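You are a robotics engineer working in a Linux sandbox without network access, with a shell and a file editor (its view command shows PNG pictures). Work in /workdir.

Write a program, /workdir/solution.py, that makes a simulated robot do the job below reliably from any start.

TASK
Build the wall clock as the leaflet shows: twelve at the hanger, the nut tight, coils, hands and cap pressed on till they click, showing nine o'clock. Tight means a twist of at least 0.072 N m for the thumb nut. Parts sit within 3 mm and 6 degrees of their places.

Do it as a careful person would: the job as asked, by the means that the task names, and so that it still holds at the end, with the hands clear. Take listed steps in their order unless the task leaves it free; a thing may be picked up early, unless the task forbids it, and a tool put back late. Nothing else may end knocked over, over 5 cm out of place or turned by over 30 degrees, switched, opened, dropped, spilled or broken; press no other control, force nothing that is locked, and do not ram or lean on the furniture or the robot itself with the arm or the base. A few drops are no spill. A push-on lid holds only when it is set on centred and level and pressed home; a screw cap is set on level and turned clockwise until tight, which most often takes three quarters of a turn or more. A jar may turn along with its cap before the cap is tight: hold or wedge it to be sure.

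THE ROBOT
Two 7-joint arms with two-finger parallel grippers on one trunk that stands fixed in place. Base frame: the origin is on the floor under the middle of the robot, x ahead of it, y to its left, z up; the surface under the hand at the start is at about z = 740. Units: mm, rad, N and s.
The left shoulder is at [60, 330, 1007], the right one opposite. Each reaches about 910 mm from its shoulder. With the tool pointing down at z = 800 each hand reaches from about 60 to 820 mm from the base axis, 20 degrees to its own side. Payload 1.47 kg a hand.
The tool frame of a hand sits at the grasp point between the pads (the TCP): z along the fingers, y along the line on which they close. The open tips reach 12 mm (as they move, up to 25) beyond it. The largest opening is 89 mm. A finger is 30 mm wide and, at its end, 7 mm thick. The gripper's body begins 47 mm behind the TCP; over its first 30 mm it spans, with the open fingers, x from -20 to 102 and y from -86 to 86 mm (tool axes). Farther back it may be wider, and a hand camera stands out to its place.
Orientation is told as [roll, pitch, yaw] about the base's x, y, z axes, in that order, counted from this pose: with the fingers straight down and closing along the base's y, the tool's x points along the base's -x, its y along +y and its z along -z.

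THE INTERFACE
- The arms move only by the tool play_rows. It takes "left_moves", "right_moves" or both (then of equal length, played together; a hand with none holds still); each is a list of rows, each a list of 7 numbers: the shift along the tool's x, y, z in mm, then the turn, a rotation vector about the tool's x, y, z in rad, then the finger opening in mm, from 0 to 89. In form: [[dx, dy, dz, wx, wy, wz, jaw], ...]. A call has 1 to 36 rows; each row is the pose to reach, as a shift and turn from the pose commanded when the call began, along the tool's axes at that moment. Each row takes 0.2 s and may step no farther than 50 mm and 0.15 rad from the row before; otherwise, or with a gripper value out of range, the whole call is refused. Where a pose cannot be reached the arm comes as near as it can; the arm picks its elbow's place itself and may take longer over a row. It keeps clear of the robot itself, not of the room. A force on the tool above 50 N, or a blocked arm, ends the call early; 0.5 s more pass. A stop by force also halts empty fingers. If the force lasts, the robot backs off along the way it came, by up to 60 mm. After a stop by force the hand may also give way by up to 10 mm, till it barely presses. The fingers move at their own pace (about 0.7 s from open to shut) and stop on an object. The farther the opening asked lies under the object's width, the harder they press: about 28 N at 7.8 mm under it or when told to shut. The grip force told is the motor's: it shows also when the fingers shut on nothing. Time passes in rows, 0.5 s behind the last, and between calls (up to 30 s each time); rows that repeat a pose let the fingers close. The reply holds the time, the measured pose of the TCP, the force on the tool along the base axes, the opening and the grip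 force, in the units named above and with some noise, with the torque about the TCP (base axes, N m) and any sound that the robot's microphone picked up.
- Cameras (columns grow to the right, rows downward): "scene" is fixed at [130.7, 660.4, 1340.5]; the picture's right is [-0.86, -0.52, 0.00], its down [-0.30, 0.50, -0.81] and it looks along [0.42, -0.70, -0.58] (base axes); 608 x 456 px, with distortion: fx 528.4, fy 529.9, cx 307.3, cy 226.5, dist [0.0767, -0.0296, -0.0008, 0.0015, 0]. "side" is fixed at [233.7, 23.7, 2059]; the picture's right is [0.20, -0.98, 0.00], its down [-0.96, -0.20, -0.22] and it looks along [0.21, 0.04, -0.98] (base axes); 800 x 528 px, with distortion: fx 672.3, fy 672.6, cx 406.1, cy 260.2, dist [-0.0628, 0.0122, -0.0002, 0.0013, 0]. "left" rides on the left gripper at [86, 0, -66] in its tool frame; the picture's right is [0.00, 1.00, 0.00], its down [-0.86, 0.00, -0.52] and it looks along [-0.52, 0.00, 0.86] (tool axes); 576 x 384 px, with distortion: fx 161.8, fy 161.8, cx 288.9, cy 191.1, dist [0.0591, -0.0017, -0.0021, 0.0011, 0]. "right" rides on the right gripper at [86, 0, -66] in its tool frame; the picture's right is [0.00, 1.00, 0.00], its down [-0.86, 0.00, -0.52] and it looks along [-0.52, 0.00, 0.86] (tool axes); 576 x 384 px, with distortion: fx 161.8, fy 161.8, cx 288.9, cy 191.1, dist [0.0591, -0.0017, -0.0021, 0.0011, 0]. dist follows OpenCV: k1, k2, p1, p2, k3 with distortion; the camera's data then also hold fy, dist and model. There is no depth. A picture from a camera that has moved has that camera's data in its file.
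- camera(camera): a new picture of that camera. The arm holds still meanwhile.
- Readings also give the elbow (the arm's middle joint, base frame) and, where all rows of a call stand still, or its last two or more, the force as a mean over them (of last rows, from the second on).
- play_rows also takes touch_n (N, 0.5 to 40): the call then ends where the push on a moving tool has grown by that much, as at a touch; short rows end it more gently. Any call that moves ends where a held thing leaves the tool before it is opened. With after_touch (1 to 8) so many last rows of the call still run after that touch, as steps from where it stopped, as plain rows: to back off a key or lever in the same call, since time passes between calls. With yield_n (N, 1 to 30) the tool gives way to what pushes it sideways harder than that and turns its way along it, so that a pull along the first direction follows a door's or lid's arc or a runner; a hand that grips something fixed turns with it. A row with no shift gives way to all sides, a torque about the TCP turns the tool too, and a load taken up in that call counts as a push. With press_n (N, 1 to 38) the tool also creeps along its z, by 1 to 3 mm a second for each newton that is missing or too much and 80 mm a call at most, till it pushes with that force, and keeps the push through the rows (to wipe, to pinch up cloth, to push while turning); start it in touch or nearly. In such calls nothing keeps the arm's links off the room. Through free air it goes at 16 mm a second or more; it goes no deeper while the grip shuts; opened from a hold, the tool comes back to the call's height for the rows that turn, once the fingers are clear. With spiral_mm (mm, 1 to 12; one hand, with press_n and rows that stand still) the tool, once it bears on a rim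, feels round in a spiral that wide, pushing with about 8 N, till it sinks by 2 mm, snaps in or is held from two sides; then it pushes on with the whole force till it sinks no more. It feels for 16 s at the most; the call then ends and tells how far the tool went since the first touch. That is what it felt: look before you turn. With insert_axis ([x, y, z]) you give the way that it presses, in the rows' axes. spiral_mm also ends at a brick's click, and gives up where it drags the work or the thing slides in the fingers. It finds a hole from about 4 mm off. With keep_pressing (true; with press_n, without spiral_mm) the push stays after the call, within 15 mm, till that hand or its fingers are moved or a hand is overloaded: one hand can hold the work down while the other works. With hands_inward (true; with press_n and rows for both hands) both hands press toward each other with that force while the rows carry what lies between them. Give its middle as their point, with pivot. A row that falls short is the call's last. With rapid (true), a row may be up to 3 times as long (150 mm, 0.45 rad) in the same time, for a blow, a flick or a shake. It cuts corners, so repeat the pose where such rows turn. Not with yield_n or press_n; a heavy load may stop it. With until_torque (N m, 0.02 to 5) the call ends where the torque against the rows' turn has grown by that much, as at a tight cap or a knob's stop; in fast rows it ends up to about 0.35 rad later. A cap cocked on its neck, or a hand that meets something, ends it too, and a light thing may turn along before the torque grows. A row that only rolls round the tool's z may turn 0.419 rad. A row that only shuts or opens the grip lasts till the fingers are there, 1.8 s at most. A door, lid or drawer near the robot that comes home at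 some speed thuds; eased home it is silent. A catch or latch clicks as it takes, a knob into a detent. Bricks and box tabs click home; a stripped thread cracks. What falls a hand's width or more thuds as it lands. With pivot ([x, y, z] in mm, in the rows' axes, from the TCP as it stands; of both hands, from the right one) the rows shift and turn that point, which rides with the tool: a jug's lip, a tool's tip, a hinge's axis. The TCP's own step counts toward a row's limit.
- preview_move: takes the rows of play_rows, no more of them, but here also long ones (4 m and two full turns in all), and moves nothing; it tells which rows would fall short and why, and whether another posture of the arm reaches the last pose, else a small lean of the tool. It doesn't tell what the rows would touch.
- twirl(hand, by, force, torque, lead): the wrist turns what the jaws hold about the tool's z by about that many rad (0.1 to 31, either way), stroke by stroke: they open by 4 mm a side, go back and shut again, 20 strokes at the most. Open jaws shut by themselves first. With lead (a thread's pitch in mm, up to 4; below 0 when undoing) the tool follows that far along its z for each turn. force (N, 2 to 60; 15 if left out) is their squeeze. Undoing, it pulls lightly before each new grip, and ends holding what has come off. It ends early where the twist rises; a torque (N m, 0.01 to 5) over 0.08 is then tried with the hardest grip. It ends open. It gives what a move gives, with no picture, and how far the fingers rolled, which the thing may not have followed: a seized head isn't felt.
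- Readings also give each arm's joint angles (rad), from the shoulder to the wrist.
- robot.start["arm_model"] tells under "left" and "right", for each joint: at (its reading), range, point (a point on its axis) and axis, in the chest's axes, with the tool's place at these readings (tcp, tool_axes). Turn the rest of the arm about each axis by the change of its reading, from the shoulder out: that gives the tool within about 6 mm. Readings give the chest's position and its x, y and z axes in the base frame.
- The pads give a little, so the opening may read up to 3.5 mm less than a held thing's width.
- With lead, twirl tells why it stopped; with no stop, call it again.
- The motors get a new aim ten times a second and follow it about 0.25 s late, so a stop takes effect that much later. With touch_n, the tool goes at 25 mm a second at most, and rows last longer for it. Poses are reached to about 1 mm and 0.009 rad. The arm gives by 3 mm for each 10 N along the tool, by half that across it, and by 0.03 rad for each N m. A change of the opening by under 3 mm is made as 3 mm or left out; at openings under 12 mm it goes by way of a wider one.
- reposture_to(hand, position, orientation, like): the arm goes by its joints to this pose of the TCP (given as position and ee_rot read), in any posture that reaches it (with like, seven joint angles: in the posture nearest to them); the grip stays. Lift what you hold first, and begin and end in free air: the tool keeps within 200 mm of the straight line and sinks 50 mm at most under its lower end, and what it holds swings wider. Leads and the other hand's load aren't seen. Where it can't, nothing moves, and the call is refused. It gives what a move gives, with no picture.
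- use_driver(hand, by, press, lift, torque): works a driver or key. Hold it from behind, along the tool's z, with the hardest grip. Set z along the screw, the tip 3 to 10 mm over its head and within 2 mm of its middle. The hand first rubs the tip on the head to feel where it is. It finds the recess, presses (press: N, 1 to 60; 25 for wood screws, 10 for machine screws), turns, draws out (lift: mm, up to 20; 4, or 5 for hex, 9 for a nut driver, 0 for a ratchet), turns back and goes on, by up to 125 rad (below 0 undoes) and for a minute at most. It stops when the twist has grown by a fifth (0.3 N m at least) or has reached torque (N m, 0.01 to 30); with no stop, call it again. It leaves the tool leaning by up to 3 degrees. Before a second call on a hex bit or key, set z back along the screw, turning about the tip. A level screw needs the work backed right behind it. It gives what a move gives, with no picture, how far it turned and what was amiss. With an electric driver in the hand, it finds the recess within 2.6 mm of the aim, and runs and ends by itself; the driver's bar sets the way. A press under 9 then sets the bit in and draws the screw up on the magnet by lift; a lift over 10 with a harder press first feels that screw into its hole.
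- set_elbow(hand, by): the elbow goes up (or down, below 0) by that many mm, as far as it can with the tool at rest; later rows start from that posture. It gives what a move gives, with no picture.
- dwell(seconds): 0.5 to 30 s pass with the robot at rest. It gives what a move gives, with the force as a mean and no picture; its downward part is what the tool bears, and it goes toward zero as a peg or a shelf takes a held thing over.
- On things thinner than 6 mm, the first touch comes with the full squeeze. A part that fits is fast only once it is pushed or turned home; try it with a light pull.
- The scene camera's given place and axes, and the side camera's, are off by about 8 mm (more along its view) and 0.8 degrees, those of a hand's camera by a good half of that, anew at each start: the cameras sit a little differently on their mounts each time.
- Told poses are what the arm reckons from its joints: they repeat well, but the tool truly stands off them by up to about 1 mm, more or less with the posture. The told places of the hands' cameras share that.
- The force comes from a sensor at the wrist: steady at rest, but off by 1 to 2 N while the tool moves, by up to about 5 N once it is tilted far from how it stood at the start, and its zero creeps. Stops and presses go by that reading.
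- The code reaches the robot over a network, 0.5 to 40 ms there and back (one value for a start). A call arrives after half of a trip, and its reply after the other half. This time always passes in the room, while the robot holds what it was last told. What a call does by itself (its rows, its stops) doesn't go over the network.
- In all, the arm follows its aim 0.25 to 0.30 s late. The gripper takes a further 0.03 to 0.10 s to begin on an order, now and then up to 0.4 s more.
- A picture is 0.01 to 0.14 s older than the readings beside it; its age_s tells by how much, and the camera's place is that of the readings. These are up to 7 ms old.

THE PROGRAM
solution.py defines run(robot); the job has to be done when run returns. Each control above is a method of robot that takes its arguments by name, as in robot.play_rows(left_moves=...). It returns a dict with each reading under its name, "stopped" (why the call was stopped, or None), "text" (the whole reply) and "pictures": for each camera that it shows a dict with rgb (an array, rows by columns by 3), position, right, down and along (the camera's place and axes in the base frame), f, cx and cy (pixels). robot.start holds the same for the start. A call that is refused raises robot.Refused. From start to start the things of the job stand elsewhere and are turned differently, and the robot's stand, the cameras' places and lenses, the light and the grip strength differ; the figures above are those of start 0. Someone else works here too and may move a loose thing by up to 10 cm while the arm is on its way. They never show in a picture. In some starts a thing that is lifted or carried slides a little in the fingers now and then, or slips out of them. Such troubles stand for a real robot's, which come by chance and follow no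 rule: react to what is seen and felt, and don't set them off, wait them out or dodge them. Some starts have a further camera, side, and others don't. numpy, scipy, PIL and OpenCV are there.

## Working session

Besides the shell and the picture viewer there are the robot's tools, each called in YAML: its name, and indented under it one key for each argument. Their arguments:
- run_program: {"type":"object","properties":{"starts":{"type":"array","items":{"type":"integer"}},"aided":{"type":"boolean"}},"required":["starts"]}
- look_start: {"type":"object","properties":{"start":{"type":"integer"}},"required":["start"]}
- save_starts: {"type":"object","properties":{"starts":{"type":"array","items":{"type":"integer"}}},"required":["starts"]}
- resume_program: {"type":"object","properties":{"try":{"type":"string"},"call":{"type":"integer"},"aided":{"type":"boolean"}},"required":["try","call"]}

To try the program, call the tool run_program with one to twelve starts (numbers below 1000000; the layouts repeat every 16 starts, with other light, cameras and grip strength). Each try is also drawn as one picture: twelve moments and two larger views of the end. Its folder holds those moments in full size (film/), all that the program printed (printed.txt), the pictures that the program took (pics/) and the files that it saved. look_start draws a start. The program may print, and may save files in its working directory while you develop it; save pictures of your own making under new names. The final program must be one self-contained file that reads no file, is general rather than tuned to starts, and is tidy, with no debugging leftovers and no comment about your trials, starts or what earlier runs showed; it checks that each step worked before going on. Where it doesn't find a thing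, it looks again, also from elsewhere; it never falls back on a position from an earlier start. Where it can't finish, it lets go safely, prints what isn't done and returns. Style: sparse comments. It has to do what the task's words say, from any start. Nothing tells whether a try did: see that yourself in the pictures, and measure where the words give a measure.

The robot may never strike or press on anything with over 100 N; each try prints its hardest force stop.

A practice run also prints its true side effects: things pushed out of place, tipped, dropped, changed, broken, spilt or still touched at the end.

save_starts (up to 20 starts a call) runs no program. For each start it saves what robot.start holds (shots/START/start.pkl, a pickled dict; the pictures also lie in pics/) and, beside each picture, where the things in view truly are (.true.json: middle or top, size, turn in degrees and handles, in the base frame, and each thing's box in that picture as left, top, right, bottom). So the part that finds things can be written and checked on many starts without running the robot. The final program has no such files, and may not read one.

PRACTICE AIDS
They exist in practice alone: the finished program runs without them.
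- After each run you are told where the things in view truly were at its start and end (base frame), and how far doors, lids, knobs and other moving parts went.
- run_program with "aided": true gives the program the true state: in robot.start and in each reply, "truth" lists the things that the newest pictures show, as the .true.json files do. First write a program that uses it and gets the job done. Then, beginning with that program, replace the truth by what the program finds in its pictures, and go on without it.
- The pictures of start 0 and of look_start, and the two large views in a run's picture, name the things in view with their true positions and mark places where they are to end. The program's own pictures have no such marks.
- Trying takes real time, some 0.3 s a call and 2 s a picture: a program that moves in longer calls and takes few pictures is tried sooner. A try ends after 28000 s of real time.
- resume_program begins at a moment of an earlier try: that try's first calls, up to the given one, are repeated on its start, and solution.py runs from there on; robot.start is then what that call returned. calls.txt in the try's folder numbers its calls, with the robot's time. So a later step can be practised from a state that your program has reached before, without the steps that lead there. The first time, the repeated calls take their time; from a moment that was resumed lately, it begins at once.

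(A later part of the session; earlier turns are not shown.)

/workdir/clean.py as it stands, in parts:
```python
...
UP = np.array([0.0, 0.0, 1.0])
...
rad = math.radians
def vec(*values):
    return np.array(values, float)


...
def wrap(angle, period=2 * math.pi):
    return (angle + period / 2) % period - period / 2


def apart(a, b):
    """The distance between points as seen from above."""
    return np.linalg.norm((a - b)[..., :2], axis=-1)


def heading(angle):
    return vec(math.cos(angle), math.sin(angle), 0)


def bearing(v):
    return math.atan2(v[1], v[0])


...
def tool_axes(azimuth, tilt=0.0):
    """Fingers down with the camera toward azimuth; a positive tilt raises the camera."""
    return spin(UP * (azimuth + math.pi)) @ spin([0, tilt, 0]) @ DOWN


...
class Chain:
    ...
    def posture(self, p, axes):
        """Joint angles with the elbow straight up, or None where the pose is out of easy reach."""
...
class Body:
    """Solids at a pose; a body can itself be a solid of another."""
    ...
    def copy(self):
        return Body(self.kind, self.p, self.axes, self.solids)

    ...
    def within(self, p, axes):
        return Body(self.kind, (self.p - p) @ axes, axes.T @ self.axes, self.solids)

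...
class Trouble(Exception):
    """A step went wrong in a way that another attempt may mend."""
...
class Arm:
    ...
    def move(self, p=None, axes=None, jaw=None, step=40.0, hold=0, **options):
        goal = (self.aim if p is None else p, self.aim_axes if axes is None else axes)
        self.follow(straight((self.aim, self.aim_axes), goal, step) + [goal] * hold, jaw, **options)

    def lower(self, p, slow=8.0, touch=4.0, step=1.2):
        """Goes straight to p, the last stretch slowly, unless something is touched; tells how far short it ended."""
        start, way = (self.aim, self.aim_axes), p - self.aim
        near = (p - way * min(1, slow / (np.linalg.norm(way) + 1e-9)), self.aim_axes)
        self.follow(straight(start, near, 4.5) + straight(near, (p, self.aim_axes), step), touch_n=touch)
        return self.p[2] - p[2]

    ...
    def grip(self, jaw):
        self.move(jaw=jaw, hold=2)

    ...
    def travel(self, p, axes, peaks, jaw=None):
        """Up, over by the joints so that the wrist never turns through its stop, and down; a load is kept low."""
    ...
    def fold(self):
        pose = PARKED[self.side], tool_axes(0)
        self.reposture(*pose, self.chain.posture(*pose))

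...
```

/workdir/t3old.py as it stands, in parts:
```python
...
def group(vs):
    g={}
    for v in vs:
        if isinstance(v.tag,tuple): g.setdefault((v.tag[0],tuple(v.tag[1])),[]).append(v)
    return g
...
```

```bash
cd /workdir && for r in 020_start4 020_start7 024_start15 025_start18 044_start17 044_start50 049_start110; do echo == $r; n=$(grep -nE 'cap (slipped|has slid)' runs/$r/out.txt | head -1 | cut -d: -f1); sed -n "$((n-3)),$((n+12))p" runs/$r/out.txt | grep -E 'seize|Once|locate cap|examine|hover' | sed -E 's/ \[[0-9.]+s\]$//; s/ +/ /g' | cut -c1-150; done; sed -n 125,215p p6_bench.py
```

```text
== 020_start4
 #529 t1284 seize right width 12.7
Once more, as the cap slipped in the fingers
 #550 t1329 locate cap p[ 453.2 -134.7 745.1] yaw 45.0 tilt 90 sc 0.43 | err [ 22.9 -63.7 -0.9] T0
 #556 t1344 locate cap p[ 458.3 -139.9 745.2] yaw -4.3 tilt 90 sc 0.24 | err [ 22.7 -63.2 -0.8] T0
 #556 t1344 examine cap at [ 488. -108. 752.] -> None
 #587 t1412 locate cap p[436.4 -70.7 740. ] yaw -1.5 tilt 0 sc 0.43 | err [ 0.4 0.3 -0.3] T0
 #593 t1428 locate cap p[436.5 -70.7 740. ] yaw 19.3 tilt 0 sc 0.43 | err [ 0.5 0.3 -0.3] T0
 #593 t1428 examine cap at [440. -72. 740.] -> cap p[436.5 -70.7 740. ] yaw 19.3 tilt 0 sc 0.43 | err [ 0.5 0.3 -0.3] T0
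== 020_start7
 #547 t1348 seize left width 12.5
Once more, as the cap slipped in the fingers
 #569 t1387 examine cap at [540. -27. 752.] -> None
 #599 t1450 locate cap p[594.2 43.5 760.8] yaw -46.1 tilt 120 sc 0.65 | err [-0.2 0.2 -0.1] T109
 #607 t1469 locate cap p[594.2 43.5 760.7] yaw -46.1 tilt 120 sc 0.67 | err [-0.2 0.3 -0.2] T109
 #607 t1469 examine cap at [593. 41. 752.] -> cap p[594.2 43.5 760.7] yaw -46.1 tilt 120 sc 0.67 | err [-0.2 0.3 -0.2] T109
 #613 t1489 seize left width 12.7
== 024_start15
 #665 t1674 seize left width 12.7
Once more, as the cap slipped in the fingers
 #688 t1717 locate cap p[549.9 89.6 786. ] yaw 22.8 tilt 105 sc 0.40 | err [ 0.2 0.8 -1.5] T0
 #694 t1732 locate cap p[552.9 92. 784.6] yaw 64.3 tilt 90 sc 0.40 | err [-0.2 0.5 -1.4] T0
 #702 t1759 examine cap at [546. 92. 780.] -> cap p[548.5 94.2 780. ] yaw 35.6 tilt 0 sc 0.40 | err [ 0.5 0.2 -0.3] T0
== 025_start18
 #818 t1971 seize left width 12.9
Once more, as the cap slipped in the fingers
 #843 t2026 locate cap p[ 502. -139.6 755. ] yaw -13.9 tilt 60 sc 0.64 | err [-0.5 0.6 -0.2] T67
 #849 t2043 locate cap p[ 502. -139.6 755. ] yaw -13.9 tilt 60 sc 0.64 | err [-0.5 0.7 -0.2] T67
 #856 t2062 examine cap at [ 498. -100. 752.] -> cap p[ 502. -139.6 755. ] yaw -13.9 tilt 60 sc 0.64 | err [-0.5 0.7 -0.2] T67
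 #866 t2093 locate cap p[ 504.3 -139.4 753.9] yaw -19.2 tilt 60 sc 0.68 | err [-0.4 0.4 -1.2] T0
== 044_start17
 #976 t2362 seize left width 12.5
Once more, as the cap slipped in the fingers
 #999 t2406 locate cap p[543.1 91.6 780. ] yaw -13.9 tilt 0 sc 0.43 | err [-0.9 0.6 -0.3] T8
 #1005 t2421 locate cap p[543.2 91.7 780.6] yaw 2.9 tilt 0 sc 0.42 | err [-0.8 0.7 0.3] T8
 #1014 t2450 examine cap at [543. 92. 780.] -> cap p[543.2 91.7 780.6] yaw 2.9 tilt 0 sc 0.42 | err [-0.8 0.7 0.3] T0
== 044_start50
 #789 t1956 seize left width 12.9
Once more, as the cap slipped in the fingers
 #813 t2005 locate cap p[501.9 -82.6 762. ] yaw 151.3 tilt 135 sc 0.60 | err [-0.1 -0.8 -0.1] T132
 #819 t2022 locate cap p[501.2 -83.9 762. ] yaw 98.2 tilt 135 sc 0.53 | err [-0. -0.5 -0. ] T132
 #819 t2022 examine cap at [467. -71. 752.] -> cap p[501.2 -83.9 762. ] yaw 98.2 tilt 135 sc 0.53 | err [-0. -0.5 -0. ] T132
 #829 t2059 locate cap p[510.3 -90.3 752. ] yaw 4.8 tilt 0 sc 0.58 | err [-0.7 -0.3 -0.3] T0
 #835 t2076 locate cap p[510.1 -90.2 752. ] yaw 4.4 tilt 0 sc 0.51 | err [-0.9 -0.2 -0.3] T0
== 049_start110
 #609 t1550 seize left width 12.5
Once more, as the cap slipped in the fingers
 #629 t1595 locate cap p[564.7 -38. 759.8] yaw 46.6 tilt 105 sc 0.71 | err [-0.5 -0.6 0.3] T109
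 #637 t1614 locate cap p[564.6 -38. 759.8] yaw 46.6 tilt 105 sc 0.70 | err [-0.6 -0.5 0.3] T109
 #637 t1614 examine cap at [547. -46. 752.] -> cap p[564.6 -38. 759.8] yaw 46.6 tilt 105 sc 0.70 | err [-0.6 -0.5 0.3] T109
 #647 t1650 locate cap p[568.3 -43.5 752. ] yaw 43.4 tilt 0 sc 0.66 | err [-0.7 -0.5 -0.3] T0
 #655 t1669 locate cap p[568.3 -43.5 752. ] yaw 56.6 tilt 0 sc 0.65 | err [-0.7 -0.5 -0.3] T0
            if all(apart(place, other) > 28 for other in chosen):
                chosen.append(place)
        return chosen[:8]


# The width between the pads, the point of the part that lies between them, and how far the tips reach below it.
GRIPS = {"movement": (8.0, vec(0, 0, 23.5), 5.5), "coil": (21.0, vec(0, 0, 4), 1.0), "nut": (21.6, vec(0, 0, 3.8), 2.0),
         "hour": (13.8, vec(0, 0, 3.4), 1.4), "minute": (11.8, vec(0, 0, 3.4), 1.0), "cap": (12.8, vec(0, 0, 5), 3.4)}
BOX_GRIP = 55.5, vec(-8, 0, 7.5), 3.0
EDGE_GRIP = 6.5, vec(0, 0, 3.2), 3.0
POINTER_GRIP = 4.6, vec(21.5, 0, 1.7), 1.9
# Where there is no room for those: the coil's pearl, and a clock hand's pointer.
SLIM_GRIPS = {"coil": [(9.0, vec(0, 0, 11.9), 2.0)], "hour": [(4.6, vec(21, 0, 1.7), 0.5)],
              "minute": [(4.5, vec(along, 0, 1.7), 0.5) for along in (21, 35)]}
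LAY_AXES = np.array([tool_axes(0, rad(tilt)) for tilt in range(-30, 71, 5)])


def on_edge(body):
    return body.kind in POINTING and abs(body.axes[2, 1]) > 0.85


def grip_of(body):
    """The movement is taken by its bushing and a clock hand across its hub, unless they have fallen over."""
    if body.kind == "movement" and body.tilt > rad(45):
        return BOX_GRIP
    return EDGE_GRIP if on_edge(body) else GRIPS[body.kind]


class Grasp:
    def __init__(self, body, axes, across, depth, spare, grip=None):
        self.width, self.point, _ = grip or grip_of(body)
        self.body, self.axes, self.spare, self.jaw = body, axes, spare, self.width + 6 + 1.5 * spare
        self.p = body.world(self.point) - axes @ vec(across, 0, tip_depth(self.width) - depth)
        self.held = body.within(self.p, axes)

    def fits(self, bench):
        clear = self.held.distance(hand_points(self.jaw, self.width, 0)[0]).min() > 0.8
        return clear and bench.hand_fits(self.p, self.axes, self.jaw, self.width, self.spare, self.body)


def tool_for(held, goal):
    """The tool's pose that brings the held part to the goal's."""
    tool = goal.axes @ held.axes.T
    return goal.p - tool @ held.p, tool


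def closing_lines(body):
    flat = [heading(rad(angle)) for angle in range(0, 180, 15)]
    if grip_of(body) is BOX_GRIP:
        lines = list(body.axes.T[:2])
    elif body.kind in POINTING:
        lines = [body.axes[:, 1 + on_edge(body)]]
        if 0.15 < abs(lines[0][2]) < 0.55:
            lines.append(unit(lines[0] * vec(1, 1, 0)))
    elif body.tilt < LEVEL or body.tilt > math.pi - LEVEL:
        lines = flat
    else:
        lines = [spin(body.axes[:, 2] * rad(turn)) @ unit(np.cross(body.axes[:, 2], UP))
                 for turn in (0, 20, -20, 40, -40)]
        lines += flat[::2] if body.kind == "cap" else []
    return lines + [-one for one in lines]


def pitched(closing, tilt):
    down = unit(closing * closing[2] - UP)
    return np.c_[np.cross(closing, down), closing, down] @ spin([0, tilt, 0])


def lay_costs(arm, held, width):
    """For each way to hold the tool: how badly the part would be laid down, and how far it would fall."""
    ups = LAY_AXES[:, 2]
    corners = vec(*itertools.product((15, -15), (width / 2 + 13, -width / 2 - 13), [tip_depth(width)]))
    lean, slant = np.degrees(np.arccos(np.clip([ups @ held.axes[:, 2], -ups[:, 2]], -1, 1)))
    fall = np.maximum((held.skin() @ ups.T).min(0) - (corners @ ups.T).min(0) + 1.2, 0)
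    too_far = np.maximum(fall - (4 if held.kind == "cap" else 8), 0)
    if held.kind in POINTING:
        rising = ups @ held.axes[:, 0]
        lean = np.where(rising < -0.9, 70 + lean / 4, lean + 90 * (rising > 0.7))
    return lean + 30 * (lean > 35) + 1.5 * fall + 20 * too_far + 0.1 * slant + 999 * (slant > STEEPEST[arm.side]), fall


def plan_fitting(bench, arm, body, goals, grip=None):
    """An upright grasp with which the arm can take the part and bring it to one of the goals."""
    if body.tilt > LEVEL:
        return None
    outward, pointing = bearing(body.p - arm.shoulder), 3 * (body.kind in POINTING)
    choices = [pitched(closing, 0) for closing in closing_lines(body)]
    choices.sort(key=lambda axes: abs(wrap(bearing(axes[:, 0]) - outward)) - pointing * axes[:, 0] @ body.axes[:, 0])
    choices = [axes for axes in choices if bench.arm_fits(arm, Grasp(body, axes, 0, 2, 1).p, axes)]
    acrosses = (0,) if grip or body.kind == "nut" else (8.5, -8.5) if body.kind == "coil" else (0, 7.5, -7.5)
    for spare, across, axes in itertools.product((4, 1), acrosses, choices):
```

```bash
cd /workdir && cat > probe.py <<'E'


def cap_truth(robot):
    r = robot.camera(camera='scene')
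    return [{k: v for k, v in t.items() if k in ('middle', 'centre', 'tilt', 'turn')} for t in r.get('truth', []) if 'cap' in t['name']]


def brief(text):
    return ' | '.join(l for l in text.splitlines() if any(w in l for w in ('t:', 'stopped', 'heard', 'left_position', 'left_gripper', 'left_ee')))[:420]


def run(robot):
    arm = Arm(robot, 'left')
    print(brief(robot.start['text']), cap_truth(robot) if LOOK else '')
    arm.jaw = 0.0
    read = arm.read
    def loud(reply, path=None):
        print('  ', brief(reply['text'])); return read(reply, path)
    arm.read = loud
    arm.held, arm.held_width = Body('cap', arm.p - 21.5 * UP).within(arm.p, arm.axes), arm.width
    c = vec(656, 141, 0)
    peaks = vec(c + 809 * UP, *[c + 60 * heading(k * math.pi / 2) + 797 * UP for k in range(4)], *[c + 75 * heading(k * math.pi / 8) + 790 * UP for k in range(16)])
    try:
        arm.travel(GOAL, tool_axes(bearing(arm.axes[:, 0])), peaks, JAW)
    except Trouble as t:
        print(t)
    arm.held = None
    for k in range(3):
        print(cap_truth(robot)); robot.dwell(seconds=1)
E
mkp(){ cat clean.py probe.py > solution.py; echo "LOOK, GOAL, JAW = $1" >> solution.py; }; mkp "False, vec(656,141,838), None"; python3 -m py_compile solution.py; grep -n 'def peaks' -A14 p6_bench.py
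```

```text
57:    def peaks(self):
58-        return np.vstack([np.zeros((0, 3))] + [thing.skin() for thing in self.big_things()])
59-
60-    def other_spots(self, body):
61-        return [spot for spot in self.spots if not body or body.distance(spot.p + np.outer((4, 16, 28), UP)).min() > 7]
62-
63-    def support(self, points, things=None):
64-        """The distance from each point to the table, the board and what is fixed there, and to these things."""
65-        room = points[:, 2] - TABLE
66-        for body in (self.board, *self.surroundings()):
67-            room = np.minimum(room, body.distance(points))
68-        for body in (self.case, self.face) if things is None else things:
69-            near = np.linalg.norm(points - body.p, axis=-1) < (80 if body.kind == "spot" else 170)
70-            if near.any():
71-                room[near] = np.minimum(room[near], body.distance(points[near]))
```

resume_program:
  try: "053_start7011"
  call: 658
  aided: true

```text
start 7011: the program ran to its end; ended at 1739 s after 7 calls; force stops 0; side effects: ck cap is still touched; picture: runs/055_start7011/film.png
truly, at the start (base frame, mm): clock movement middle [817.0, 176.0, 776.0], turned -86.0 degrees; pink clock face middle [693.0, 335.0, 768.0], turned -140.0 degrees; hour coil middle [525.0, 58.0, 748.0], turned 79.0 degrees; hour coil middle [532.0, -9.0, 747.0], turned -73.0 degrees; hour coil middle [632.0, 11.0, 760.0], turned -135.0 degrees; hour coil middle [643.0, -45.0, 760.0], turned -90.0 degrees; thumb nut middle [643.0, -105.0, 756.0], turned -90.0 degrees; hour hand middle [697.0, -7.0, 755.0], turned -92.0 degrees; minute hand middle [741.0, -123.0, 755.0], turned -68.0 degrees; pearl cap middle [427.0, -25.0, 746.0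], turned 21.0 degrees; clock case middle [671.0, 140.0, 769.0], turned -90.0 degrees; green work board middle [693.0, 140.0, 757.0], turned -90.0 degrees
truly, at the end (base frame, mm): clock movement middle [648.0, 140.0, 785.0], turned -91.0 degrees; pink clock face middle [656.0, 141.0, 782.0], turned -90.0 degrees; hour coil middle [597.0, 141.0, 788.0], turned -69.0 degrees; hour coil middle [656.0, 81.0, 788.0], turned 22.0 degrees; hour coil middle [657.0, 201.0, 788.0], turned -23.0 degrees; hour coil middle [717.0, 140.0, 788.0], turned -67.0 degrees; thumb nut middle [656.0, 140.0, 784.0], turned -170.0 degrees; hour hand middle [657.0, 153.0, 793.0], turned -91.0 degrees; minute hand middle [676.0, 140.0, 801.0], turned -90.0 degrees; pearl cap middle [657.0, 140.0, 820.0], turned 22.0 degrees; clock case middle [670.0, 140.0, 769.0], turned -90.0 degrees; green work board middle [693.0, 140.0, 757.0], turned -90.0 degrees; clock leaflet middle [976.0, 214.0, 873.0], turned -92.0 degrees
t: 1729.4 | left_position: [426.0, -24.6, 786.4] | left_ee_rot: [0.002, 0.002, 2.358] | left_gripper_width: 12.7 | left_gripper_force: 28.5 | right_ee_rot: [0.001, 0.0, -3.138] 
   t: 1734.4 | left_position: [657.4, 140.1, 839.2] | left_ee_rot: [-0.001, 0.0, 2.356] | left_gripper_width: 12.3 | left_gripper_force: 27.8 | right_ee_rot: [0.002, 0.0, -3.137]
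[{'centre': [657.0, 140.0, 820.0], 'tilt': 6}]
[{'centre': [657.0, 140.0, 820.0], 'tilt': 6}]
[{'centre': [657.0, 140.0, 820.0], 'tilt': 6}]
```

```bash
cd /workdir && sed -i 's/tool_axes(bearing(arm.axes\[:, 0\]))/tool_axes(bearing(arm.axes[:, 0]) + rad(TURN))/' probe.py && cat > mkp.sh <<'E'
#!/bin/sh
cat clean.py probe.py > solution.py; echo "LOOK, GOAL, JAW, TURN = $1" >> solution.py; python3 -m py_compile solution.py
E
chmod +x mkp.sh; ./mkp.sh "False, vec(656,140.4,838), None, 30"; grep -n 'def seat_for' -A14 p6_bench.py
```

```text
223:def seat_for(bench, arm, held, goals, without=None):
224-    """Of the poses in which the part may end, the one that is handiest for the arm."""
225-    poses = [(*tool_for(held, goal), goal) for goal in goals]
226-    poses.sort(key=lambda pose: abs(wrap(bearing(pose[1][:, 0]) - bearing(pose[0] - arm.shoulder))))
227-    width = GRIPS[held.kind][0]
228-    for p, axes, goal in poses:
229-        if bench.hand_fits(p, axes, width + 6, width, 0, without, -0.5) and bench.arm_fits(arm, p, axes):
230-            return goal
231-    return None
232-
233-
234-def plan_ferry(bench, arms, body):
235-    """The arm and grasp that take the part up so that it can be laid down as upright as possible."""
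236-    options, lines, usual = [], closing_lines(body), grip_of(body)
237-    ways = [(0, usual, line) for line in lines]
```

resume_program:
  try: "053_start7011"
  call: 658
  aided: true

```text
start 7011: the program ran to its end; ended at 1739 s after 7 calls; force stops 0; side effects: ck cap is still touched; picture: runs/056_start7011/film.png
truly, at the start (base frame, mm): clock movement middle [817.0, 176.0, 776.0], turned -86.0 degrees; pink clock face middle [693.0, 335.0, 768.0], turned -140.0 degrees; hour coil middle [525.0, 58.0, 748.0], turned 79.0 degrees; hour coil middle [532.0, -9.0, 747.0], turned -73.0 degrees; hour coil middle [632.0, 11.0, 760.0], turned -135.0 degrees; hour coil middle [643.0, -45.0, 760.0], turned -90.0 degrees; thumb nut middle [643.0, -105.0, 756.0], turned -90.0 degrees; hour hand middle [697.0, -7.0, 755.0], turned -92.0 degrees; minute hand middle [741.0, -123.0, 755.0], turned -68.0 degrees; pearl cap middle [427.0, -25.0, 746.0], turned 21.0 degrees; clock case middle [671.0, 140.0, 769.0], turned -90.0 degrees; green work board middle [693.0, 140.0, 757.0], turned -90.0 degrees
truly, at the end (base frame, mm): pink clock face middle [656.0, 141.0, 782.0], turned -90.0 degrees; hour coil middle [597.0, 141.0, 788.0], turned -69.0 degrees; hour coil middle [656.0, 81.0, 788.0], turned 22.0 degrees; hour coil middle [657.0, 201.0, 788.0], turned -23.0 degrees; hour coil middle [717.0, 140.0, 788.0], turned -67.0 degrees; thumb nut middle [656.0, 140.0, 784.0], turned -170.0 degrees; hour hand middle [657.0, 153.0, 793.0], turned -91.0 degrees; minute hand middle [676.0, 140.0, 801.0], turned -90.0 degrees; pearl cap middle [657.0, 139.0, 818.0], turned 51.0 degrees; clock case middle [670.0, 140.0, 769.0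], turned -90.0 degrees; green work board middle [693.0, 140.0, 757.0], turned -90.0 degrees; clock leaflet middle [976.0, 214.0, 873.0], turned -92.0 degrees
t: 1729.4 | left_position: [426.0, -24.6, 786.4] | left_ee_rot: [0.002, 0.002, 2.358] | left_gripper_width: 12.7 | left_gripper_force: 28.5 | right_ee_rot: [0.001, 0.0, -3.138] 
   t: 1734.4 | left_position: [657.7, 139.3, 838.7] | left_ee_rot: [-0.006, 0.0, 2.875] | left_gripper_width: 12.7 | left_gripper_force: 27.8 | right_ee_rot: [0.002, 0.0, -3.137]
[{'centre': [657.0, 139.0, 818.0], 'tilt': 1}]
[{'centre': [657.0, 139.0, 818.0], 'tilt': 1}]
[{'centre': [657.0, 139.0, 818.0], 'tilt': 1}]
```

```bash
cd /workdir && cat runs/048_start3012/printed.txt; wc -l runs/048_start3012/calls.txt; awk '{printf "%s:%s:%s ", $1,$2,substr($4,1,1)}' runs/048_start3012/calls.txt | tr ' ' '\n' | tail -260 | head -130 | tr '\n' ' '
```

```text
Once more, as the face slipped in the fingers
Once more, as the coil slipped in the fingers
Once more, as the nut slipped in the fingers
Once more, as the minute hand slipped in the fingers
Once more, as the cap slipped in the fingers
Once more, as the fingers can't get at the cap
Stopped, as no cap was found. Not done: cap
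1124 runs/048_start3012/calls.txt
865:2086.4:p 866:2086.4:c 867:2091.6:p 868:2093.1:r 869:2097.3:p 870:2097.3:c 871:2102.5:p 872:2102.5:c 873:2108.1:p 874:2108.1:c 875:2113.8:p 876:2115.5:r 877:2118.9:p 878:2118.9:c 879:2121.9:p 880:2121.9:c 881:2124.7:p 882:2124.7:c 883:2128.3:p 884:2128.3:c 885:2133.3:p 886:2134.9:r 887:2138.8:p 888:2138.9:c 889:2139.6:p 890:2141.1:r 891:2144.1:p 892:2144.1:c 893:2146.5:p 894:2146.5:c 895:2155.7:p 896:2157.0:r 897:2162.2:p 898:2162.2:c 899:2163.3:p 900:2165.0:r 901:2170.0:p 902:2170.0:c 903:2174.6:p 904:2174.6:c 905:2179.0:p 906:2179.0:c 907:2183.0:p 908:2183.0:c 909:2187.2:p 910:2187.2:c 911:2191.8:p 912:2191.8:c 913:2193.0:p 914:2194.3:r 915:2199.1:p 916:2199.1:c 917:2204.6:p 918:2204.6:c 919:2210.2:p 920:2210.2:c 921:2217.0:p 922:2217.0:c 923:2225.2:p 924:2225.3:c 925:2229.0:p 926:2229.0:c 927:2233.4:p 928:2233.4:c 929:2238.6:p 930:2238.6:c 931:2246.7:p 932:2246.7:c 933:2253.0:p 934:2253.1:c 935:2256.6:p 936:2256.6:c 937:2267.2:p 938:2267.2:c 939:2270.2:p 940:2270.2:c 941:2273.0:p 942:2273.0:c 943:2276.6:p 944:2276.6:c 945:2281.2:p 946:2281.2:c 947:2284.2:p 948:2284.2:c 949:2287.2:p 950:2287.2:c 951:2289.9:p 952:2290.0:c 953:2293.9:p 954:2295.4:r 955:2299.4:p 956:2299.4:c 957:2300.2:p 958:2301.6:r 959:2304.6:p 960:2304.6:c 961:2307.0:p 962:2307.0:c 963:2310.8:p 964:2310.8:c 965:2314.4:p 966:2314.4:c 967:2329.4:p 968:2330.9:r 969:2337.1:p 970:2337.1:c 971:2341.1:p 972:2341.1:c 973:2341.8:p 974:2343.1:r 975:2347.1:p 976:2347.1:c 977:2352.3:p 978:2352.3:c 979:2356.7:p 980:2356.8:c 981:2362.1:p 982:2362.1:c 983:2365.5:p 984:2365.5:c 985:2370.7:p 986:2370.7:c 987:2376.3:p 988:2376.4:c 989:2382.8:p 990:2382.8:c 991:2386.3:p 992:2386.3:c 993:2396.2:p 994:2396.2:c 
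```

```bash
cd /workdir && awk '{s=substr($4,1,1); if (s=="p") {run++; t=t" "$1":"$2} else { if (run>=5 && $1>660) print t; run=0; t=""} }' runs/048_start3012/calls.txt | cut -c1-260
```

```text
 661:1595.6 662:1596.3 663:1598.3 664:1599.3 665:1600.5 666:1604.6 667:1606.0 668:1608.9 669:1616.2 670:1621.0
 688:1668.4 689:1669.2 690:1671.5 691:1672.4 692:1673.6 693:1677.5 694:1678.9 695:1684.0
 697:1686.8 698:1688.2 699:1689.3 700:1692.6 701:1693.8 702:1695.2 703:1696.5 704:1701.1
```

```bash
cd /workdir && cat > solution.py <<'E'
def run(robot):
    print(' | '.join(l for l in robot.start['text'].splitlines() if 'right' not in l and 'joint' not in l and 'chest' not in l)[:600])
    for k in range(4):
        for cam in ('scene', 'left'):
            r = robot.camera(camera=cam)
            print(cam, [{k: v for k, v in t.items() if k in ('centre', 'tilt')} for t in r.get('truth', []) if 'cap' in t['name']], end=' ')
        r = robot.dwell(seconds=0.5); print([l for l in r['text'].splitlines() if 'heard' in l or l.startswith('t:')])
E
```

```text
(no output)
```

resume_program:
  try: "048_start3012"
  call: 700
  aided: true

```text
start 3012: the program ran to its end; ended at 1697 s after 12 calls; force stops 0; side effects: none; picture: runs/057_start3012/film.png
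truly, at the start (base frame, mm): clock movement middle [714.0, -14.0, 776.0], turned -5.0 degrees; pink clock face middle [593.0, 335.0, 768.0], turned -140.0 degrees; hour coil middle [420.0, -5.0, 748.0], turned -25.0 degrees; hour coil middle [409.0, -71.0, 748.0], turned -153.0 degrees; hour coil middle [543.0, 15.0, 760.0], turned -90.0 degrees; hour coil middle [543.0, -45.0, 760.0], turned -90.0 degrees; thumb nut middle [543.0, -105.0, 756.0], turned -90.0 degrees; hour hand middle [610.0, -22.0, 755.0], turned -98.0 degrees; minute hand middle [665.0, -101.0, 755.0], turned -43.0 degrees; pearl cap middle [523.0, -155.0, 746.0], turned 96.0 degrees; clock case middle [571.0, 140.0, 769.0], turned -90.0 degrees; green work board middle [593.0, 140.0, 757.0], turned -90.0 degrees
truly, at the end (base frame, mm): clock movement middle [548.0, 141.0, 785.0], turned -91.0 degrees; pink clock face middle [556.0, 141.0, 782.0], turned -90.0 degrees; hour coil middle [556.0, 81.0, 788.0], turned -68.0 degrees; hour coil middle [557.0, 201.0, 788.0], turned 10.0 degrees; hour coil middle [616.0, 140.0, 788.0], turned -77.0 degrees; hour coil middle [496.0, 141.0, 788.0], turned 131.0 degrees; thumb nut middle [556.0, 141.0, 784.0], turned -75.0 degrees; hour hand middle [556.0, 153.0, 793.0], turned -90.0 degrees; minute hand middle [576.0, 141.0, 801.0], turned -91.0 degrees; pearl cap middle [193.0, -107.0, 52.0], turned 128.0 degrees; clock case middle [569.0, 140.0, 769.0], turned -91.0 degrees; green work board middle [593.0, 140.0, 757.0], turned -90.0 degrees; clock leaflet middle [870.0, 100.0, 873.0], turned -87.0 degrees
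t: 1692.6 | left_position: [570.0, 50.1, 840.4] | left_ee_rot: [0.0, 0.0, -2.85] | left_force: [0.8, -1.5, -0.1] | left_ft_torque: [0.22, 0.14, 0.0] | left_gripper_width: 0.0 | left_gripper_force: 20.6 | left_elbow: [227.1, 243.1, 1238.1] | stopped in row 14 (left hand): the held thing left the tool; the commanded pose is now the measured one
scene [{'centre': [179.0, -118.0, 395.0], 'tilt': 72}] left [{'centre': [182.0, -117.0, 282.0], 'tilt': 29}] ['t: 1693.7', 'heard: thud']
scene [{'centre': [193.0, -107.0, 52.0], 'tilt': 155}] left [{'centre': [193.0, -107.0, 52.0], 'tilt': 155}] ['t: 1694.8']
scene [{'centre': [193.0, -107.0, 52.0], 'tilt': 155}] left [{'centre': [193.0, -107.0, 52.0], 'tilt': 155}] ['t: 1695.9']
scene [{'centre': [193.0, -107.0, 52.0], 'tilt': 155}] left [{'centre': [193.0, -107.0, 52.0], 'tilt': 155}] ['t: 1696.9']
```

```bash
cd /workdir && cat > probe.py <<'E'


def cap_truth(robot, cams=('left', 'scene')):
    for cam in cams:
        r = robot.camera(camera=cam)
        for t in r.get('truth', []):
            if 'cap' in t['name']:
                return np.array(t['centre'], float), t.get('tilt')
    return None, None


def run(robot):
    arm, other = Arm(robot, 'left'), Arm(robot, 'right')
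    other.fold(); arm.fold()
    none = np.zeros((0, 3)); axes = tool_axes(rad(-20))
    arm.travel(vec(450, -20, 950), tool_axes(0), none, 89)
    c, tilt = cap_truth(robot)
    ends = vec(420, 230, 0), vec(420, 430, 0)
    log = open('events.txt', 'w'); counts = {j: [0, 0] for j in JAWS}; fresh = True; fails = 0
    for k in range(CYCLES):
        jaw = JAWS[k % len(JAWS)]
        if c is None or c[2] < 700 or fails > 3: break
        p = vec(c[0], c[1], c[2] + 21.0)
        ax = tool_axes(rad(60)) if c[1] > 150 else axes
        if arm.chain.posture(p, ax) is None: break
        try:
            if fresh: arm.travel(p + 24 * UP, ax, none, 25)
            arm.lower(p)
            if arm.stopped: arm.move(arm.p + 0.7 * UP)
            r = robot.play_rows(left_moves=[[0, 0, 0, 0, 0, 0, jaw]] * 3); arm.jaw = jaw; arm.read(r)
            force, width = r['left_gripper_force'], arm.width
            arm.held, arm.held_width = Body('cap', arm.p - 26.5 * UP).within(arm.p, arm.axes), arm.width
        except Trouble as t:
            print(k, t, file=log); break
        goal = max(ends, key=lambda e: apart(e, c))
        try:
            arm.move(arm.aim + 20 * UP, step=8)
            arm.travel(goal + 792 * UP, tool_axes(rad(60)), vec(vec(420, 330, 800), vec(420, 260, 800), vec(420, 400, 800)))
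            r = robot.dwell(seconds=0.5)
            if r['left_gripper_force'] < 0.3 * force or width < 10 or force < 1: raise Trouble('gone')
            arm.lower(goal + 766 * UP, 22, 3)
            short = arm.p[2] - 766.4
            arm.held = None; arm.grip(25)
            c, fresh, fails = goal + 745.7 * UP, False, 0
            counts[jaw][0] += 1
            print(k, jaw, 'ok w %.1f f %.1f short %.1f' % (width, force, short), file=log, flush=True)
            if k % 7 == 0 or short > 2:
                arm.move(arm.aim + 24 * UP); c, tilt = cap_truth(robot)
        except Trouble as t:
            arm.held = None; at, az = arm.p.copy(), bearing(arm.axes[:, 0])
            c0, _ = cap_truth(robot)
            arm.move(vec(*arm.aim[:2], 900), jaw=25, hold=8)
            c, tilt = cap_truth(robot); fresh = True; fails += 1
            counts[jaw][1] += 1
            d = None if c is None else c - at
            print(k, jaw, 'SLIP w %.1f f %.1f' % (width, force), t, 'at', at.round(), 'first', c0, 'end', c, tilt,
                  '' if d is None else 'dist %.0f dir %.0f' % (np.hypot(*d[:2]), np.degrees(wrap(bearing(d) - az))), file=log, flush=True)
    print('cycles', k, counts)
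E
cat clean.py probe.py > solution.py; echo "CYCLES, JAWS = 90, (0.0, 11.5, 12.3)" >> solution.py; python3 -m py_compile solution.py
```

```text
(no output)
```

run_program:
  starts: [7011,3012]
  aided: true

```text
start 7011: the program ran to its end; ended at 34 s after 14 calls; force stops 0; side effects: ck cap on the floor; picture: runs/058_start7011/film.png
truly, at the start (base frame, mm): clock movement middle [817.0, 176.0, 776.0], turned -86.0 degrees; pink clock face middle [693.0, 335.0, 768.0], turned -140.0 degrees; hour coil middle [525.0, 58.0, 748.0], turned 79.0 degrees; hour coil middle [532.0, -9.0, 747.0], turned -73.0 degrees; hour coil middle [632.0, 11.0, 760.0], turned -135.0 degrees; hour coil middle [643.0, -45.0, 760.0], turned -90.0 degrees; thumb nut middle [643.0, -105.0, 756.0], turned -90.0 degrees; hour hand middle [697.0, -7.0, 755.0], turned -92.0 degrees; minute hand middle [741.0, -123.0, 755.0], turned -68.0 degrees; pearl cap middle [427.0, -25.0, 746.0], turned 21.0 degrees; clock case middle [671.0, 140.0, 769.0], turned -90.0 degrees; green work board middle [693.0, 140.0, 757.0], turned -90.0 degrees
truly, at the end (base frame, mm): clock movement middle [817.0, 176.0, 776.0], turned -86.0 degrees; pink clock face middle [693.0, 335.0, 768.0], turned -140.0 degrees; hour coil middle [525.0, 58.0, 748.0], turned 79.0 degrees; hour coil middle [532.0, -9.0, 747.0], turned -73.0 degrees; hour coil middle [632.0, 11.0, 760.0], turned -135.0 degrees; hour coil middle [643.0, -45.0, 760.0], turned -90.0 degrees; thumb nut middle [643.0, -105.0, 756.0], turned -90.0 degrees; hour hand middle [697.0, -7.0, 755.0], turned -92.0 degrees; minute hand middle [741.0, -123.0, 755.0], turned -68.0 degrees; pearl cap middle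 [327.0, -175.0, 6.0], turned -52.0 degrees; clock case middle [671.0, 140.0, 769.0], turned -90.0 degrees; green work board middle [693.0, 140.0, 757.0], turned -90.0 degrees
cycles 1 {0.0: [0, 1], 11.5: [0, 0], 12.3: [0, 0]}

start 3012: the program ran to its end; ended at 124 s after 50 calls; force stops 0; side effects: none; picture: runs/058_start3012/film.png
truly, at the start (base frame, mm): clock movement middle [714.0, -14.0, 776.0], turned -5.0 degrees; pink clock face middle [593.0, 335.0, 768.0], turned -140.0 degrees; hour coil middle [420.0, -5.0, 748.0], turned -25.0 degrees; hour coil middle [409.0, -71.0, 748.0], turned -153.0 degrees; hour coil middle [543.0, 15.0, 760.0], turned -90.0 degrees; hour coil middle [543.0, -45.0, 760.0], turned -90.0 degrees; thumb nut middle [543.0, -105.0, 756.0], turned -90.0 degrees; hour hand middle [610.0, -22.0, 755.0], turned -98.0 degrees; minute hand middle [665.0, -101.0, 755.0], turned -43.0 degrees; pearl cap middle [523.0, -155.0, 746.0], turned 96.0 degrees; clock case middle [571.0, 140.0, 769.0], turned -90.0 degrees; green work board middle [593.0, 140.0, 757.0], turned -90.0 degrees
truly, at the end (base frame, mm): clock movement middle [714.0, -14.0, 776.0], turned -5.0 degrees; pink clock face middle [593.0, 335.0, 768.0], turned -140.0 degrees; hour coil middle [420.0, -5.0, 748.0], turned -25.0 degrees; hour coil middle [409.0, -71.0, 748.0], turned -153.0 degrees; hour coil middle [543.0, 15.0, 760.0], turned -90.0 degrees; hour coil middle [543.0, -45.0, 760.0], turned -90.0 degrees; thumb nut middle [543.0, -105.0, 756.0], turned -90.0 degrees; hour hand middle [610.0, -22.0, 755.0], turned -98.0 degrees; minute hand middle [665.0, -101.0, 755.0], turned -43.0 degrees; pearl cap middle [523.0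, -155.0, 746.0], turned 96.0 degrees; clock case middle [571.0, 140.0, 769.0], turned -90.0 degrees; green work board middle [593.0, 140.0, 757.0], turned -90.0 degrees
cycles 4 {0.0: [0, 2], 11.5: [0, 1], 12.3: [0, 1]}
```

```bash
cd /workdir && cat runs/058_start*/events.txt; cat runs/058_start3012/calls.txt | head -20 | tr '\n' ';'
```

```text
0 0.0 SLIP w 0.0 f 20.6 gone at [419. 431. 791.] first [ 523. -155.  746.] end [ 523. -155.  746.] 92 dist 595 dir -140
1 11.5 SLIP w 10.8 f 0.1 gone at [419. 430. 792.] first [ 523. -155.  746.] end [ 523. -155.  746.] 92 dist 594 dir -140
2 12.3 SLIP w 12.0 f 0.1 gone at [420. 430. 793.] first [ 523. -155.  746.] end [ 523. -155.  746.] 92 dist 594 dir -140
3 0.0 SLIP w 0.0 f 19.8 gone at [420. 430. 792.] first [ 523. -155.  746.] end [ 523. -155.  746.] 92 dist 594 dir -140
0 0.0 SLIP w 12.7 f 27.8 the cap slipped in the fingers at [419. 430. 810.] first [242.  11. 634.] end [ 327. -175.    6.] 67 dist 612 dir -159
1 3.5 s reposture_to;2 6.9 s reposture_to;3 11.9 s play_rows;4 11.9 s camera;5 12.7 s play_rows;6 14.1 s reposture_to;7 18.1 s play_rows;8 19.7 s play_rows;9 20.5 s play_rows;10 21.8 s play_rows;11 23.0 s play_rows;12 30.7 s play_rows;13 35.3 s play_rows;14 36.3 s dwell;15 36.3 s camera;16 39.1 s play_rows;17 39.1 s camera;18 46.3 s play_rows;19 47.9 s play_rows;20 48.7 s play_rows;
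```

```bash
cd /workdir && cat > probe.py <<'E'


def cap_truth(robot, cams=('left', 'scene')):
    for cam in cams:
        r = robot.camera(camera=cam)
        for t in r.get('truth', []):
            if 'cap' in t['name']:
                return np.array(t['centre'], float), t.get('tilt')
    return None, None


def run(robot):
    arm, other = Arm(robot, 'left'), Arm(robot, 'right')
    other.fold(); arm.fold()
    none = np.zeros((0, 3)); AZ = 95
    arm.travel(vec(450, -20, 950), tool_axes(0), none, 89)
    c, tilt = cap_truth(robot)
    ends = vec(395, 230, 0), vec(395, 400, 0)
    log = open('events.txt', 'w'); counts = {j: [0, 0, 0] for j in JAWS}; fresh = True; fails = 0
    for k in range(CYCLES):
        jaw = JAWS[k % len(JAWS)]
        if c is None or c[2] < 700 or fails > 4: break
        p = vec(c[0], c[1], c[2] + 21.0)
        ax = tool_axes(rad(AZ if c[1] > 150 and not fails else -20 + 50 * fails))
        if arm.chain.posture(p, ax) is None: break
        try:
            arm.travel(p + 24 * UP, ax, none, 25) if fresh else None
            arm.lower(p)
            if arm.stopped: arm.move(arm.p + 0.7 * UP)
            r = robot.play_rows(left_moves=[[0, 0, 0, 0, 0, 0, jaw]] * 3); arm.jaw = jaw; arm.read(r)
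            force, width = r['left_gripper_force'], arm.width
            if width < 10 or force < 0.5:
                print(k, jaw, 'missed w %.1f f %.1f' % (width, force), tilt, file=log); fails += 1; fresh = True
                arm.grip(25); arm.move(arm.aim + 60 * UP); c, tilt = cap_truth(robot); continue
            arm.held, arm.held_width = Body('cap', arm.p - 26.5 * UP).within(arm.p, arm.axes), arm.width
        except Trouble as t:
            print(k, t, file=log); break
        goal = max(ends, key=lambda e: apart(e, c)); fails = 0
        try:
            arm.move(arm.aim + 20 * UP, step=8)
            arm.travel(goal + 792 * UP, tool_axes(rad(AZ)), vec(vec(395, 315, 800), vec(395, 270, 800), vec(395, 360, 800)))
            c1, tilt1 = cap_truth(robot, ('left',))
            if c1 is None or np.linalg.norm(c1 - arm.p + 21 * UP) > 17: raise Trouble('gone')
            off = (c1 - arm.p + 21 * UP) @ arm.axes
            arm.lower(goal + 765 * UP, 22, 3)
            arm.held = None; arm.grip(25)
            counts[jaw][0] += 1
            print(k, jaw, 'ok w %.1f f %.1f' % (width, force), 'off', off.round(), 'tilt', tilt, tilt1, file=log, flush=True)
            c, tilt = cap_truth(robot); fresh = c is not None and apart(c, arm.p) > 2
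        except Trouble as t:
            arm.held = None; at, az = arm.p.copy(), bearing(arm.axes[:, 0])
            arm.move(vec(*arm.aim[:2], 900), jaw=25, hold=8)
            c, tilt1 = cap_truth(robot); fresh = True
            d = None if c is None else c - at
            counts[jaw][1 if d is not None and np.hypot(*d[:2]) < 130 else 2] += 1
            print(k, jaw, 'SLIP w %.1f f %.1f' % (width, force), t, 'at', at.round(), 'end', c, 'tilt', tilt, tilt1,
                  '' if d is None else 'dist %.0f dir %.0f' % (np.hypot(*d[:2]), np.degrees(wrap(bearing(d) - az))), file=log, flush=True)
            tilt = tilt1
    print('cycles', k, counts)
E
cat clean.py probe.py > solution.py; echo "CYCLES, JAWS = 120, (11.5,)" >> solution.py; python3 -m py_compile solution.py
```

```text
(no output)
```

run_program:
  starts: [7011,5009]
  aided: true

```text
start 7011: the program ran to its end; ended at 1798 s after 973 calls; force stops 0; side effects: none; picture: runs/059_start7011/film.png
truly, at the start (base frame, mm): clock movement middle [817.0, 176.0, 776.0], turned -86.0 degrees; pink clock face middle [693.0, 335.0, 768.0], turned -140.0 degrees; hour coil middle [525.0, 58.0, 748.0], turned 79.0 degrees; hour coil middle [532.0, -9.0, 747.0], turned -73.0 degrees; hour coil middle [632.0, 11.0, 760.0], turned -135.0 degrees; hour coil middle [643.0, -45.0, 760.0], turned -90.0 degrees; thumb nut middle [643.0, -105.0, 756.0], turned -90.0 degrees; hour hand middle [697.0, -7.0, 755.0], turned -92.0 degrees; minute hand middle [741.0, -123.0, 755.0], turned -68.0 degrees; pearl cap middle [427.0, -25.0, 746.0], turned 21.0 degrees; clock case middle [671.0, 140.0, 769.0], turned -90.0 degrees; green work board middle [693.0, 140.0, 757.0], turned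 -90.0 degrees
truly, at the end (base frame, mm): clock movement middle [817.0, 176.0, 776.0], turned -86.0 degrees; pink clock face middle [693.0, 335.0, 768.0], turned -140.0 degrees; hour coil middle [525.0, 58.0, 748.0], turned 79.0 degrees; hour coil middle [532.0, -9.0, 747.0], turned -73.0 degrees; hour coil middle [632.0, 11.0, 760.0], turned -135.0 degrees; hour coil middle [643.0, -45.0, 760.0], turned -90.0 degrees; thumb nut middle [643.0, -105.0, 756.0], turned -90.0 degrees; hour hand middle [697.0, -7.0, 755.0], turned -92.0 degrees; minute hand middle [741.0, -123.0, 755.0], turned -68.0 degrees; pearl cap middle [398.0, 398.0, 746.0], turned -14.0 degrees; clock case middle [671.0, 140.0, 769.0], turned -90.0 degrees; green work board middle [693.0, 140.0, 757.0], turned -90.0 degrees
cycles 119 {11.5: [115, 4, 0]}

start 5009: the program ran to its end; ended at 1800 s after 976 calls; force stops 0; side effects: none; picture: runs/059_start5009/film.png
truly, at the start (base frame, mm): clock movement middle [664.0, -41.0, 776.0], turned -80.0 degrees; pink clock face middle [593.0, 335.0, 768.0], turned -140.0 degrees; hour coil middle [431.0, 25.0, 748.0], turned 21.0 degrees; hour coil middle [407.0, -21.0, 748.0], turned -117.0 degrees; hour coil middle [535.0, 25.0, 760.0], turned -141.0 degrees; hour coil middle [543.0, -45.0, 760.0], turned -90.0 degrees; thumb nut middle [504.0, -164.0, 744.0], turned -23.0 degrees; hour hand middle [587.0, -19.0, 755.0], turned 127.0 degrees; minute hand middle [674.0, -149.0, 751.0], turned -51.0 degrees; pearl cap middle [455.0, -81.0, 758.0], turned 63.0 degrees; clock case middle [571.0, 140.0, 769.0], turned -90.0 degrees; green work board middle [593.0, 140.0, 757.0], turned -90.0 degrees
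truly, at the end (base frame, mm): clock movement middle [664.0, -41.0, 776.0], turned -80.0 degrees; pink clock face middle [593.0, 335.0, 768.0], turned -140.0 degrees; hour coil middle [431.0, 25.0, 748.0], turned 21.0 degrees; hour coil middle [407.0, -21.0, 748.0], turned -117.0 degrees; hour coil middle [535.0, 25.0, 760.0], turned -141.0 degrees; hour coil middle [543.0, -45.0, 760.0], turned -90.0 degrees; thumb nut middle [504.0, -164.0, 744.0], turned -23.0 degrees; hour hand middle [587.0, -19.0, 755.0], turned 127.0 degrees; minute hand middle [674.0, -149.0, 751.0], turned -51.0 degrees; pearl cap middle [395.0, 230.0, 746.0], turned 64.0 degrees; clock case middle [571.0, 140.0, 769.0], turned -90.0 degrees; green work board middle [593.0, 140.0, 757.0], turned -90.0 degrees
cycles 119 {11.5: [116, 2, 0]}
```

```bash
cd /workdir; for r in runs/059_start*; do echo $r; grep -v ' ok ' $r/events.txt | cut -c1-170; head -4 $r/events.txt; echo 'offsets>1:'; grep ' ok ' $r/events.txt | python3 -c "
import sys,re
n=0
for l in sys.stdin:
    o=[float(x) for x in re.search(r'\[(.*)\]',l).group(1).split()]
    if max(map(abs,o))>1.5: n+=1; print('  ',l.strip()) if n<14 else None
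print(n)"; done
```

```text
runs/059_start5009
5 11.5 SLIP w 12.9 f 16.7 the cap slipped in the fingers at [406. 337. 836.] end [423. 330. 746.] tilt 0 155 dist 19 dir -116
21 11.5 SLIP w 12.9 f 27.9 the cap slipped in the fingers at [393. 229. 780.] end [395. 237. 746.] tilt 109 132 dist 8 dir -16
22 11.5 missed w 10.9 f 0.0 132
37 11.5 missed w 11.9 f 0.2 109
0 11.5 ok w 12.9 f 27.9 off [-0.  1. -1.] tilt 0 4
1 11.5 ok w 12.9 f 17.4 off [0. 1. 1.] tilt 0 0
2 11.5 ok w 12.9 f 16.4 off [1. 0. 0.] tilt 0 1
3 11.5 ok w 12.9 f 16.0 off [-0.  0.  0.] tilt 0 1
offsets>1:
   8 11.5 ok w 12.2 f 3.0 off [-1. -0. -2.] tilt 131 124
   12 11.5 ok w 12.9 f 2.8 off [-0. -0. -2.] tilt 109 112
   13 11.5 ok w 12.9 f 3.0 off [ 1. -0. -3.] tilt 109 114
   25 11.5 ok w 12.2 f 2.8 off [ 1.  0. -2.] tilt 70 73
   27 11.5 ok w 12.2 f 2.7 off [ 0.  0. -2.] tilt 70 73
   28 11.5 ok w 12.2 f 2.8 off [-1.  1. -2.] tilt 70 72
   30 11.5 ok w 11.9 f 1.9 off [2. 1. 0.] tilt 146 82
   31 11.5 ok w 12.2 f 1.6 off [-1.  0. -2.] tilt 155 157
   40 11.5 ok w 12.2 f 2.6 off [-0.  1. -2.] tilt 155 152
   47 11.5 ok w 12.2 f 2.7 off [-0.  0. -2.] tilt 155 158
   61 11.5 ok w 12.2 f 2.4 off [-1. -0. -2.] tilt 155 155
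   63 11.5 ok w 12.2 f 3.0 off [-1.  0. -3.] tilt 155 161
   68 11.5 ok w 12.2 f 2.8 off [-0. -1. -2.] tilt 155 143
20
runs/059_start7011
6 11.5 SLIP w 12.7 f 16.6 the cap slipped in the fingers at [395. 400. 792.] end [331. 428. 746.] tilt 0 109 dist 70 dir 61
17 11.5 missed w 11.6 f 0.1 109
50 11.5 SLIP w 12.7 f 8.2 the cap slipped in the fingers at [396. 401. 788.] end [400. 410. 746.] tilt 109 131 dist 10 dir -27
64 11.5 SLIP w 12.7 f 17.8 the cap slipped in the fingers at [395. 401. 804.] end [430. 398. 746.] tilt 132 109 dist 35 dir -99
109 11.5 SLIP w 12.3 f 26.3 the cap slipped in the fingers at [395. 399. 787.] end [382. 403. 746.] tilt 131 131 dist 13 dir 69
0 11.5 ok w 12.7 f 18.4 off [-0.  1. -0.] tilt 0 0
1 11.5 ok w 12.7 f 16.9 off [-1. -0.  0.] tilt 0 0
2 11.5 ok w 12.7 f 16.5 off [ 0.  0. -0.] tilt 0 1
3 11.5 ok w 12.7 f 16.2 off [ 0.  0. -0.] tilt 0 0
offsets>1:
   7 11.5 ok w 11.6 f 0.8 off [-2.  0. -0.] tilt 109 87
   9 11.5 ok w 12.3 f 2.8 off [-0.  0. -3.] tilt 155 136
   10 11.5 ok w 11.6 f 0.7 off [ 2.  0. -3.] tilt 132 88
   11 11.5 ok w 12.3 f 2.0 off [-0.  0. -3.] tilt 155 119
   13 11.5 ok w 12.3 f 2.1 off [ 1.  0. -5.] tilt 155 111
   15 11.5 ok w 12.0 f 1.1 off [ 1.  0. -4.] tilt 132 97
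   21 11.5 ok w 12.3 f 2.7 off [-0.  0. -2.] tilt 155 158
   23 11.5 ok w 12.3 f 3.1 off [ 0.  1. -2.] tilt 109 111
   24 11.5 ok w 12.3 f 2.4 off [ 0. -0. -3.] tilt 109 115
   26 11.5 ok w 12.3 f 2.1 off [ 0. -0. -4.] tilt 109 118
   27 11.5 ok w 12.3 f 2.0 off [ 0.  0. -2.] tilt 109 116
   28 11.5 ok w 12.3 f 2.7 off [-0.  0. -2.] tilt 109 115
   29 11.5 ok w 12.3 f 2.7 off [ 0.  1. -2.] tilt 109 114
38
```

```bash
cd /workdir && cat clean.py probe.py > solution.py; echo "CYCLES, JAWS = 120, (0.0,)" >> solution.py; python3 -m py_compile solution.py
```

```text
(no output)
```

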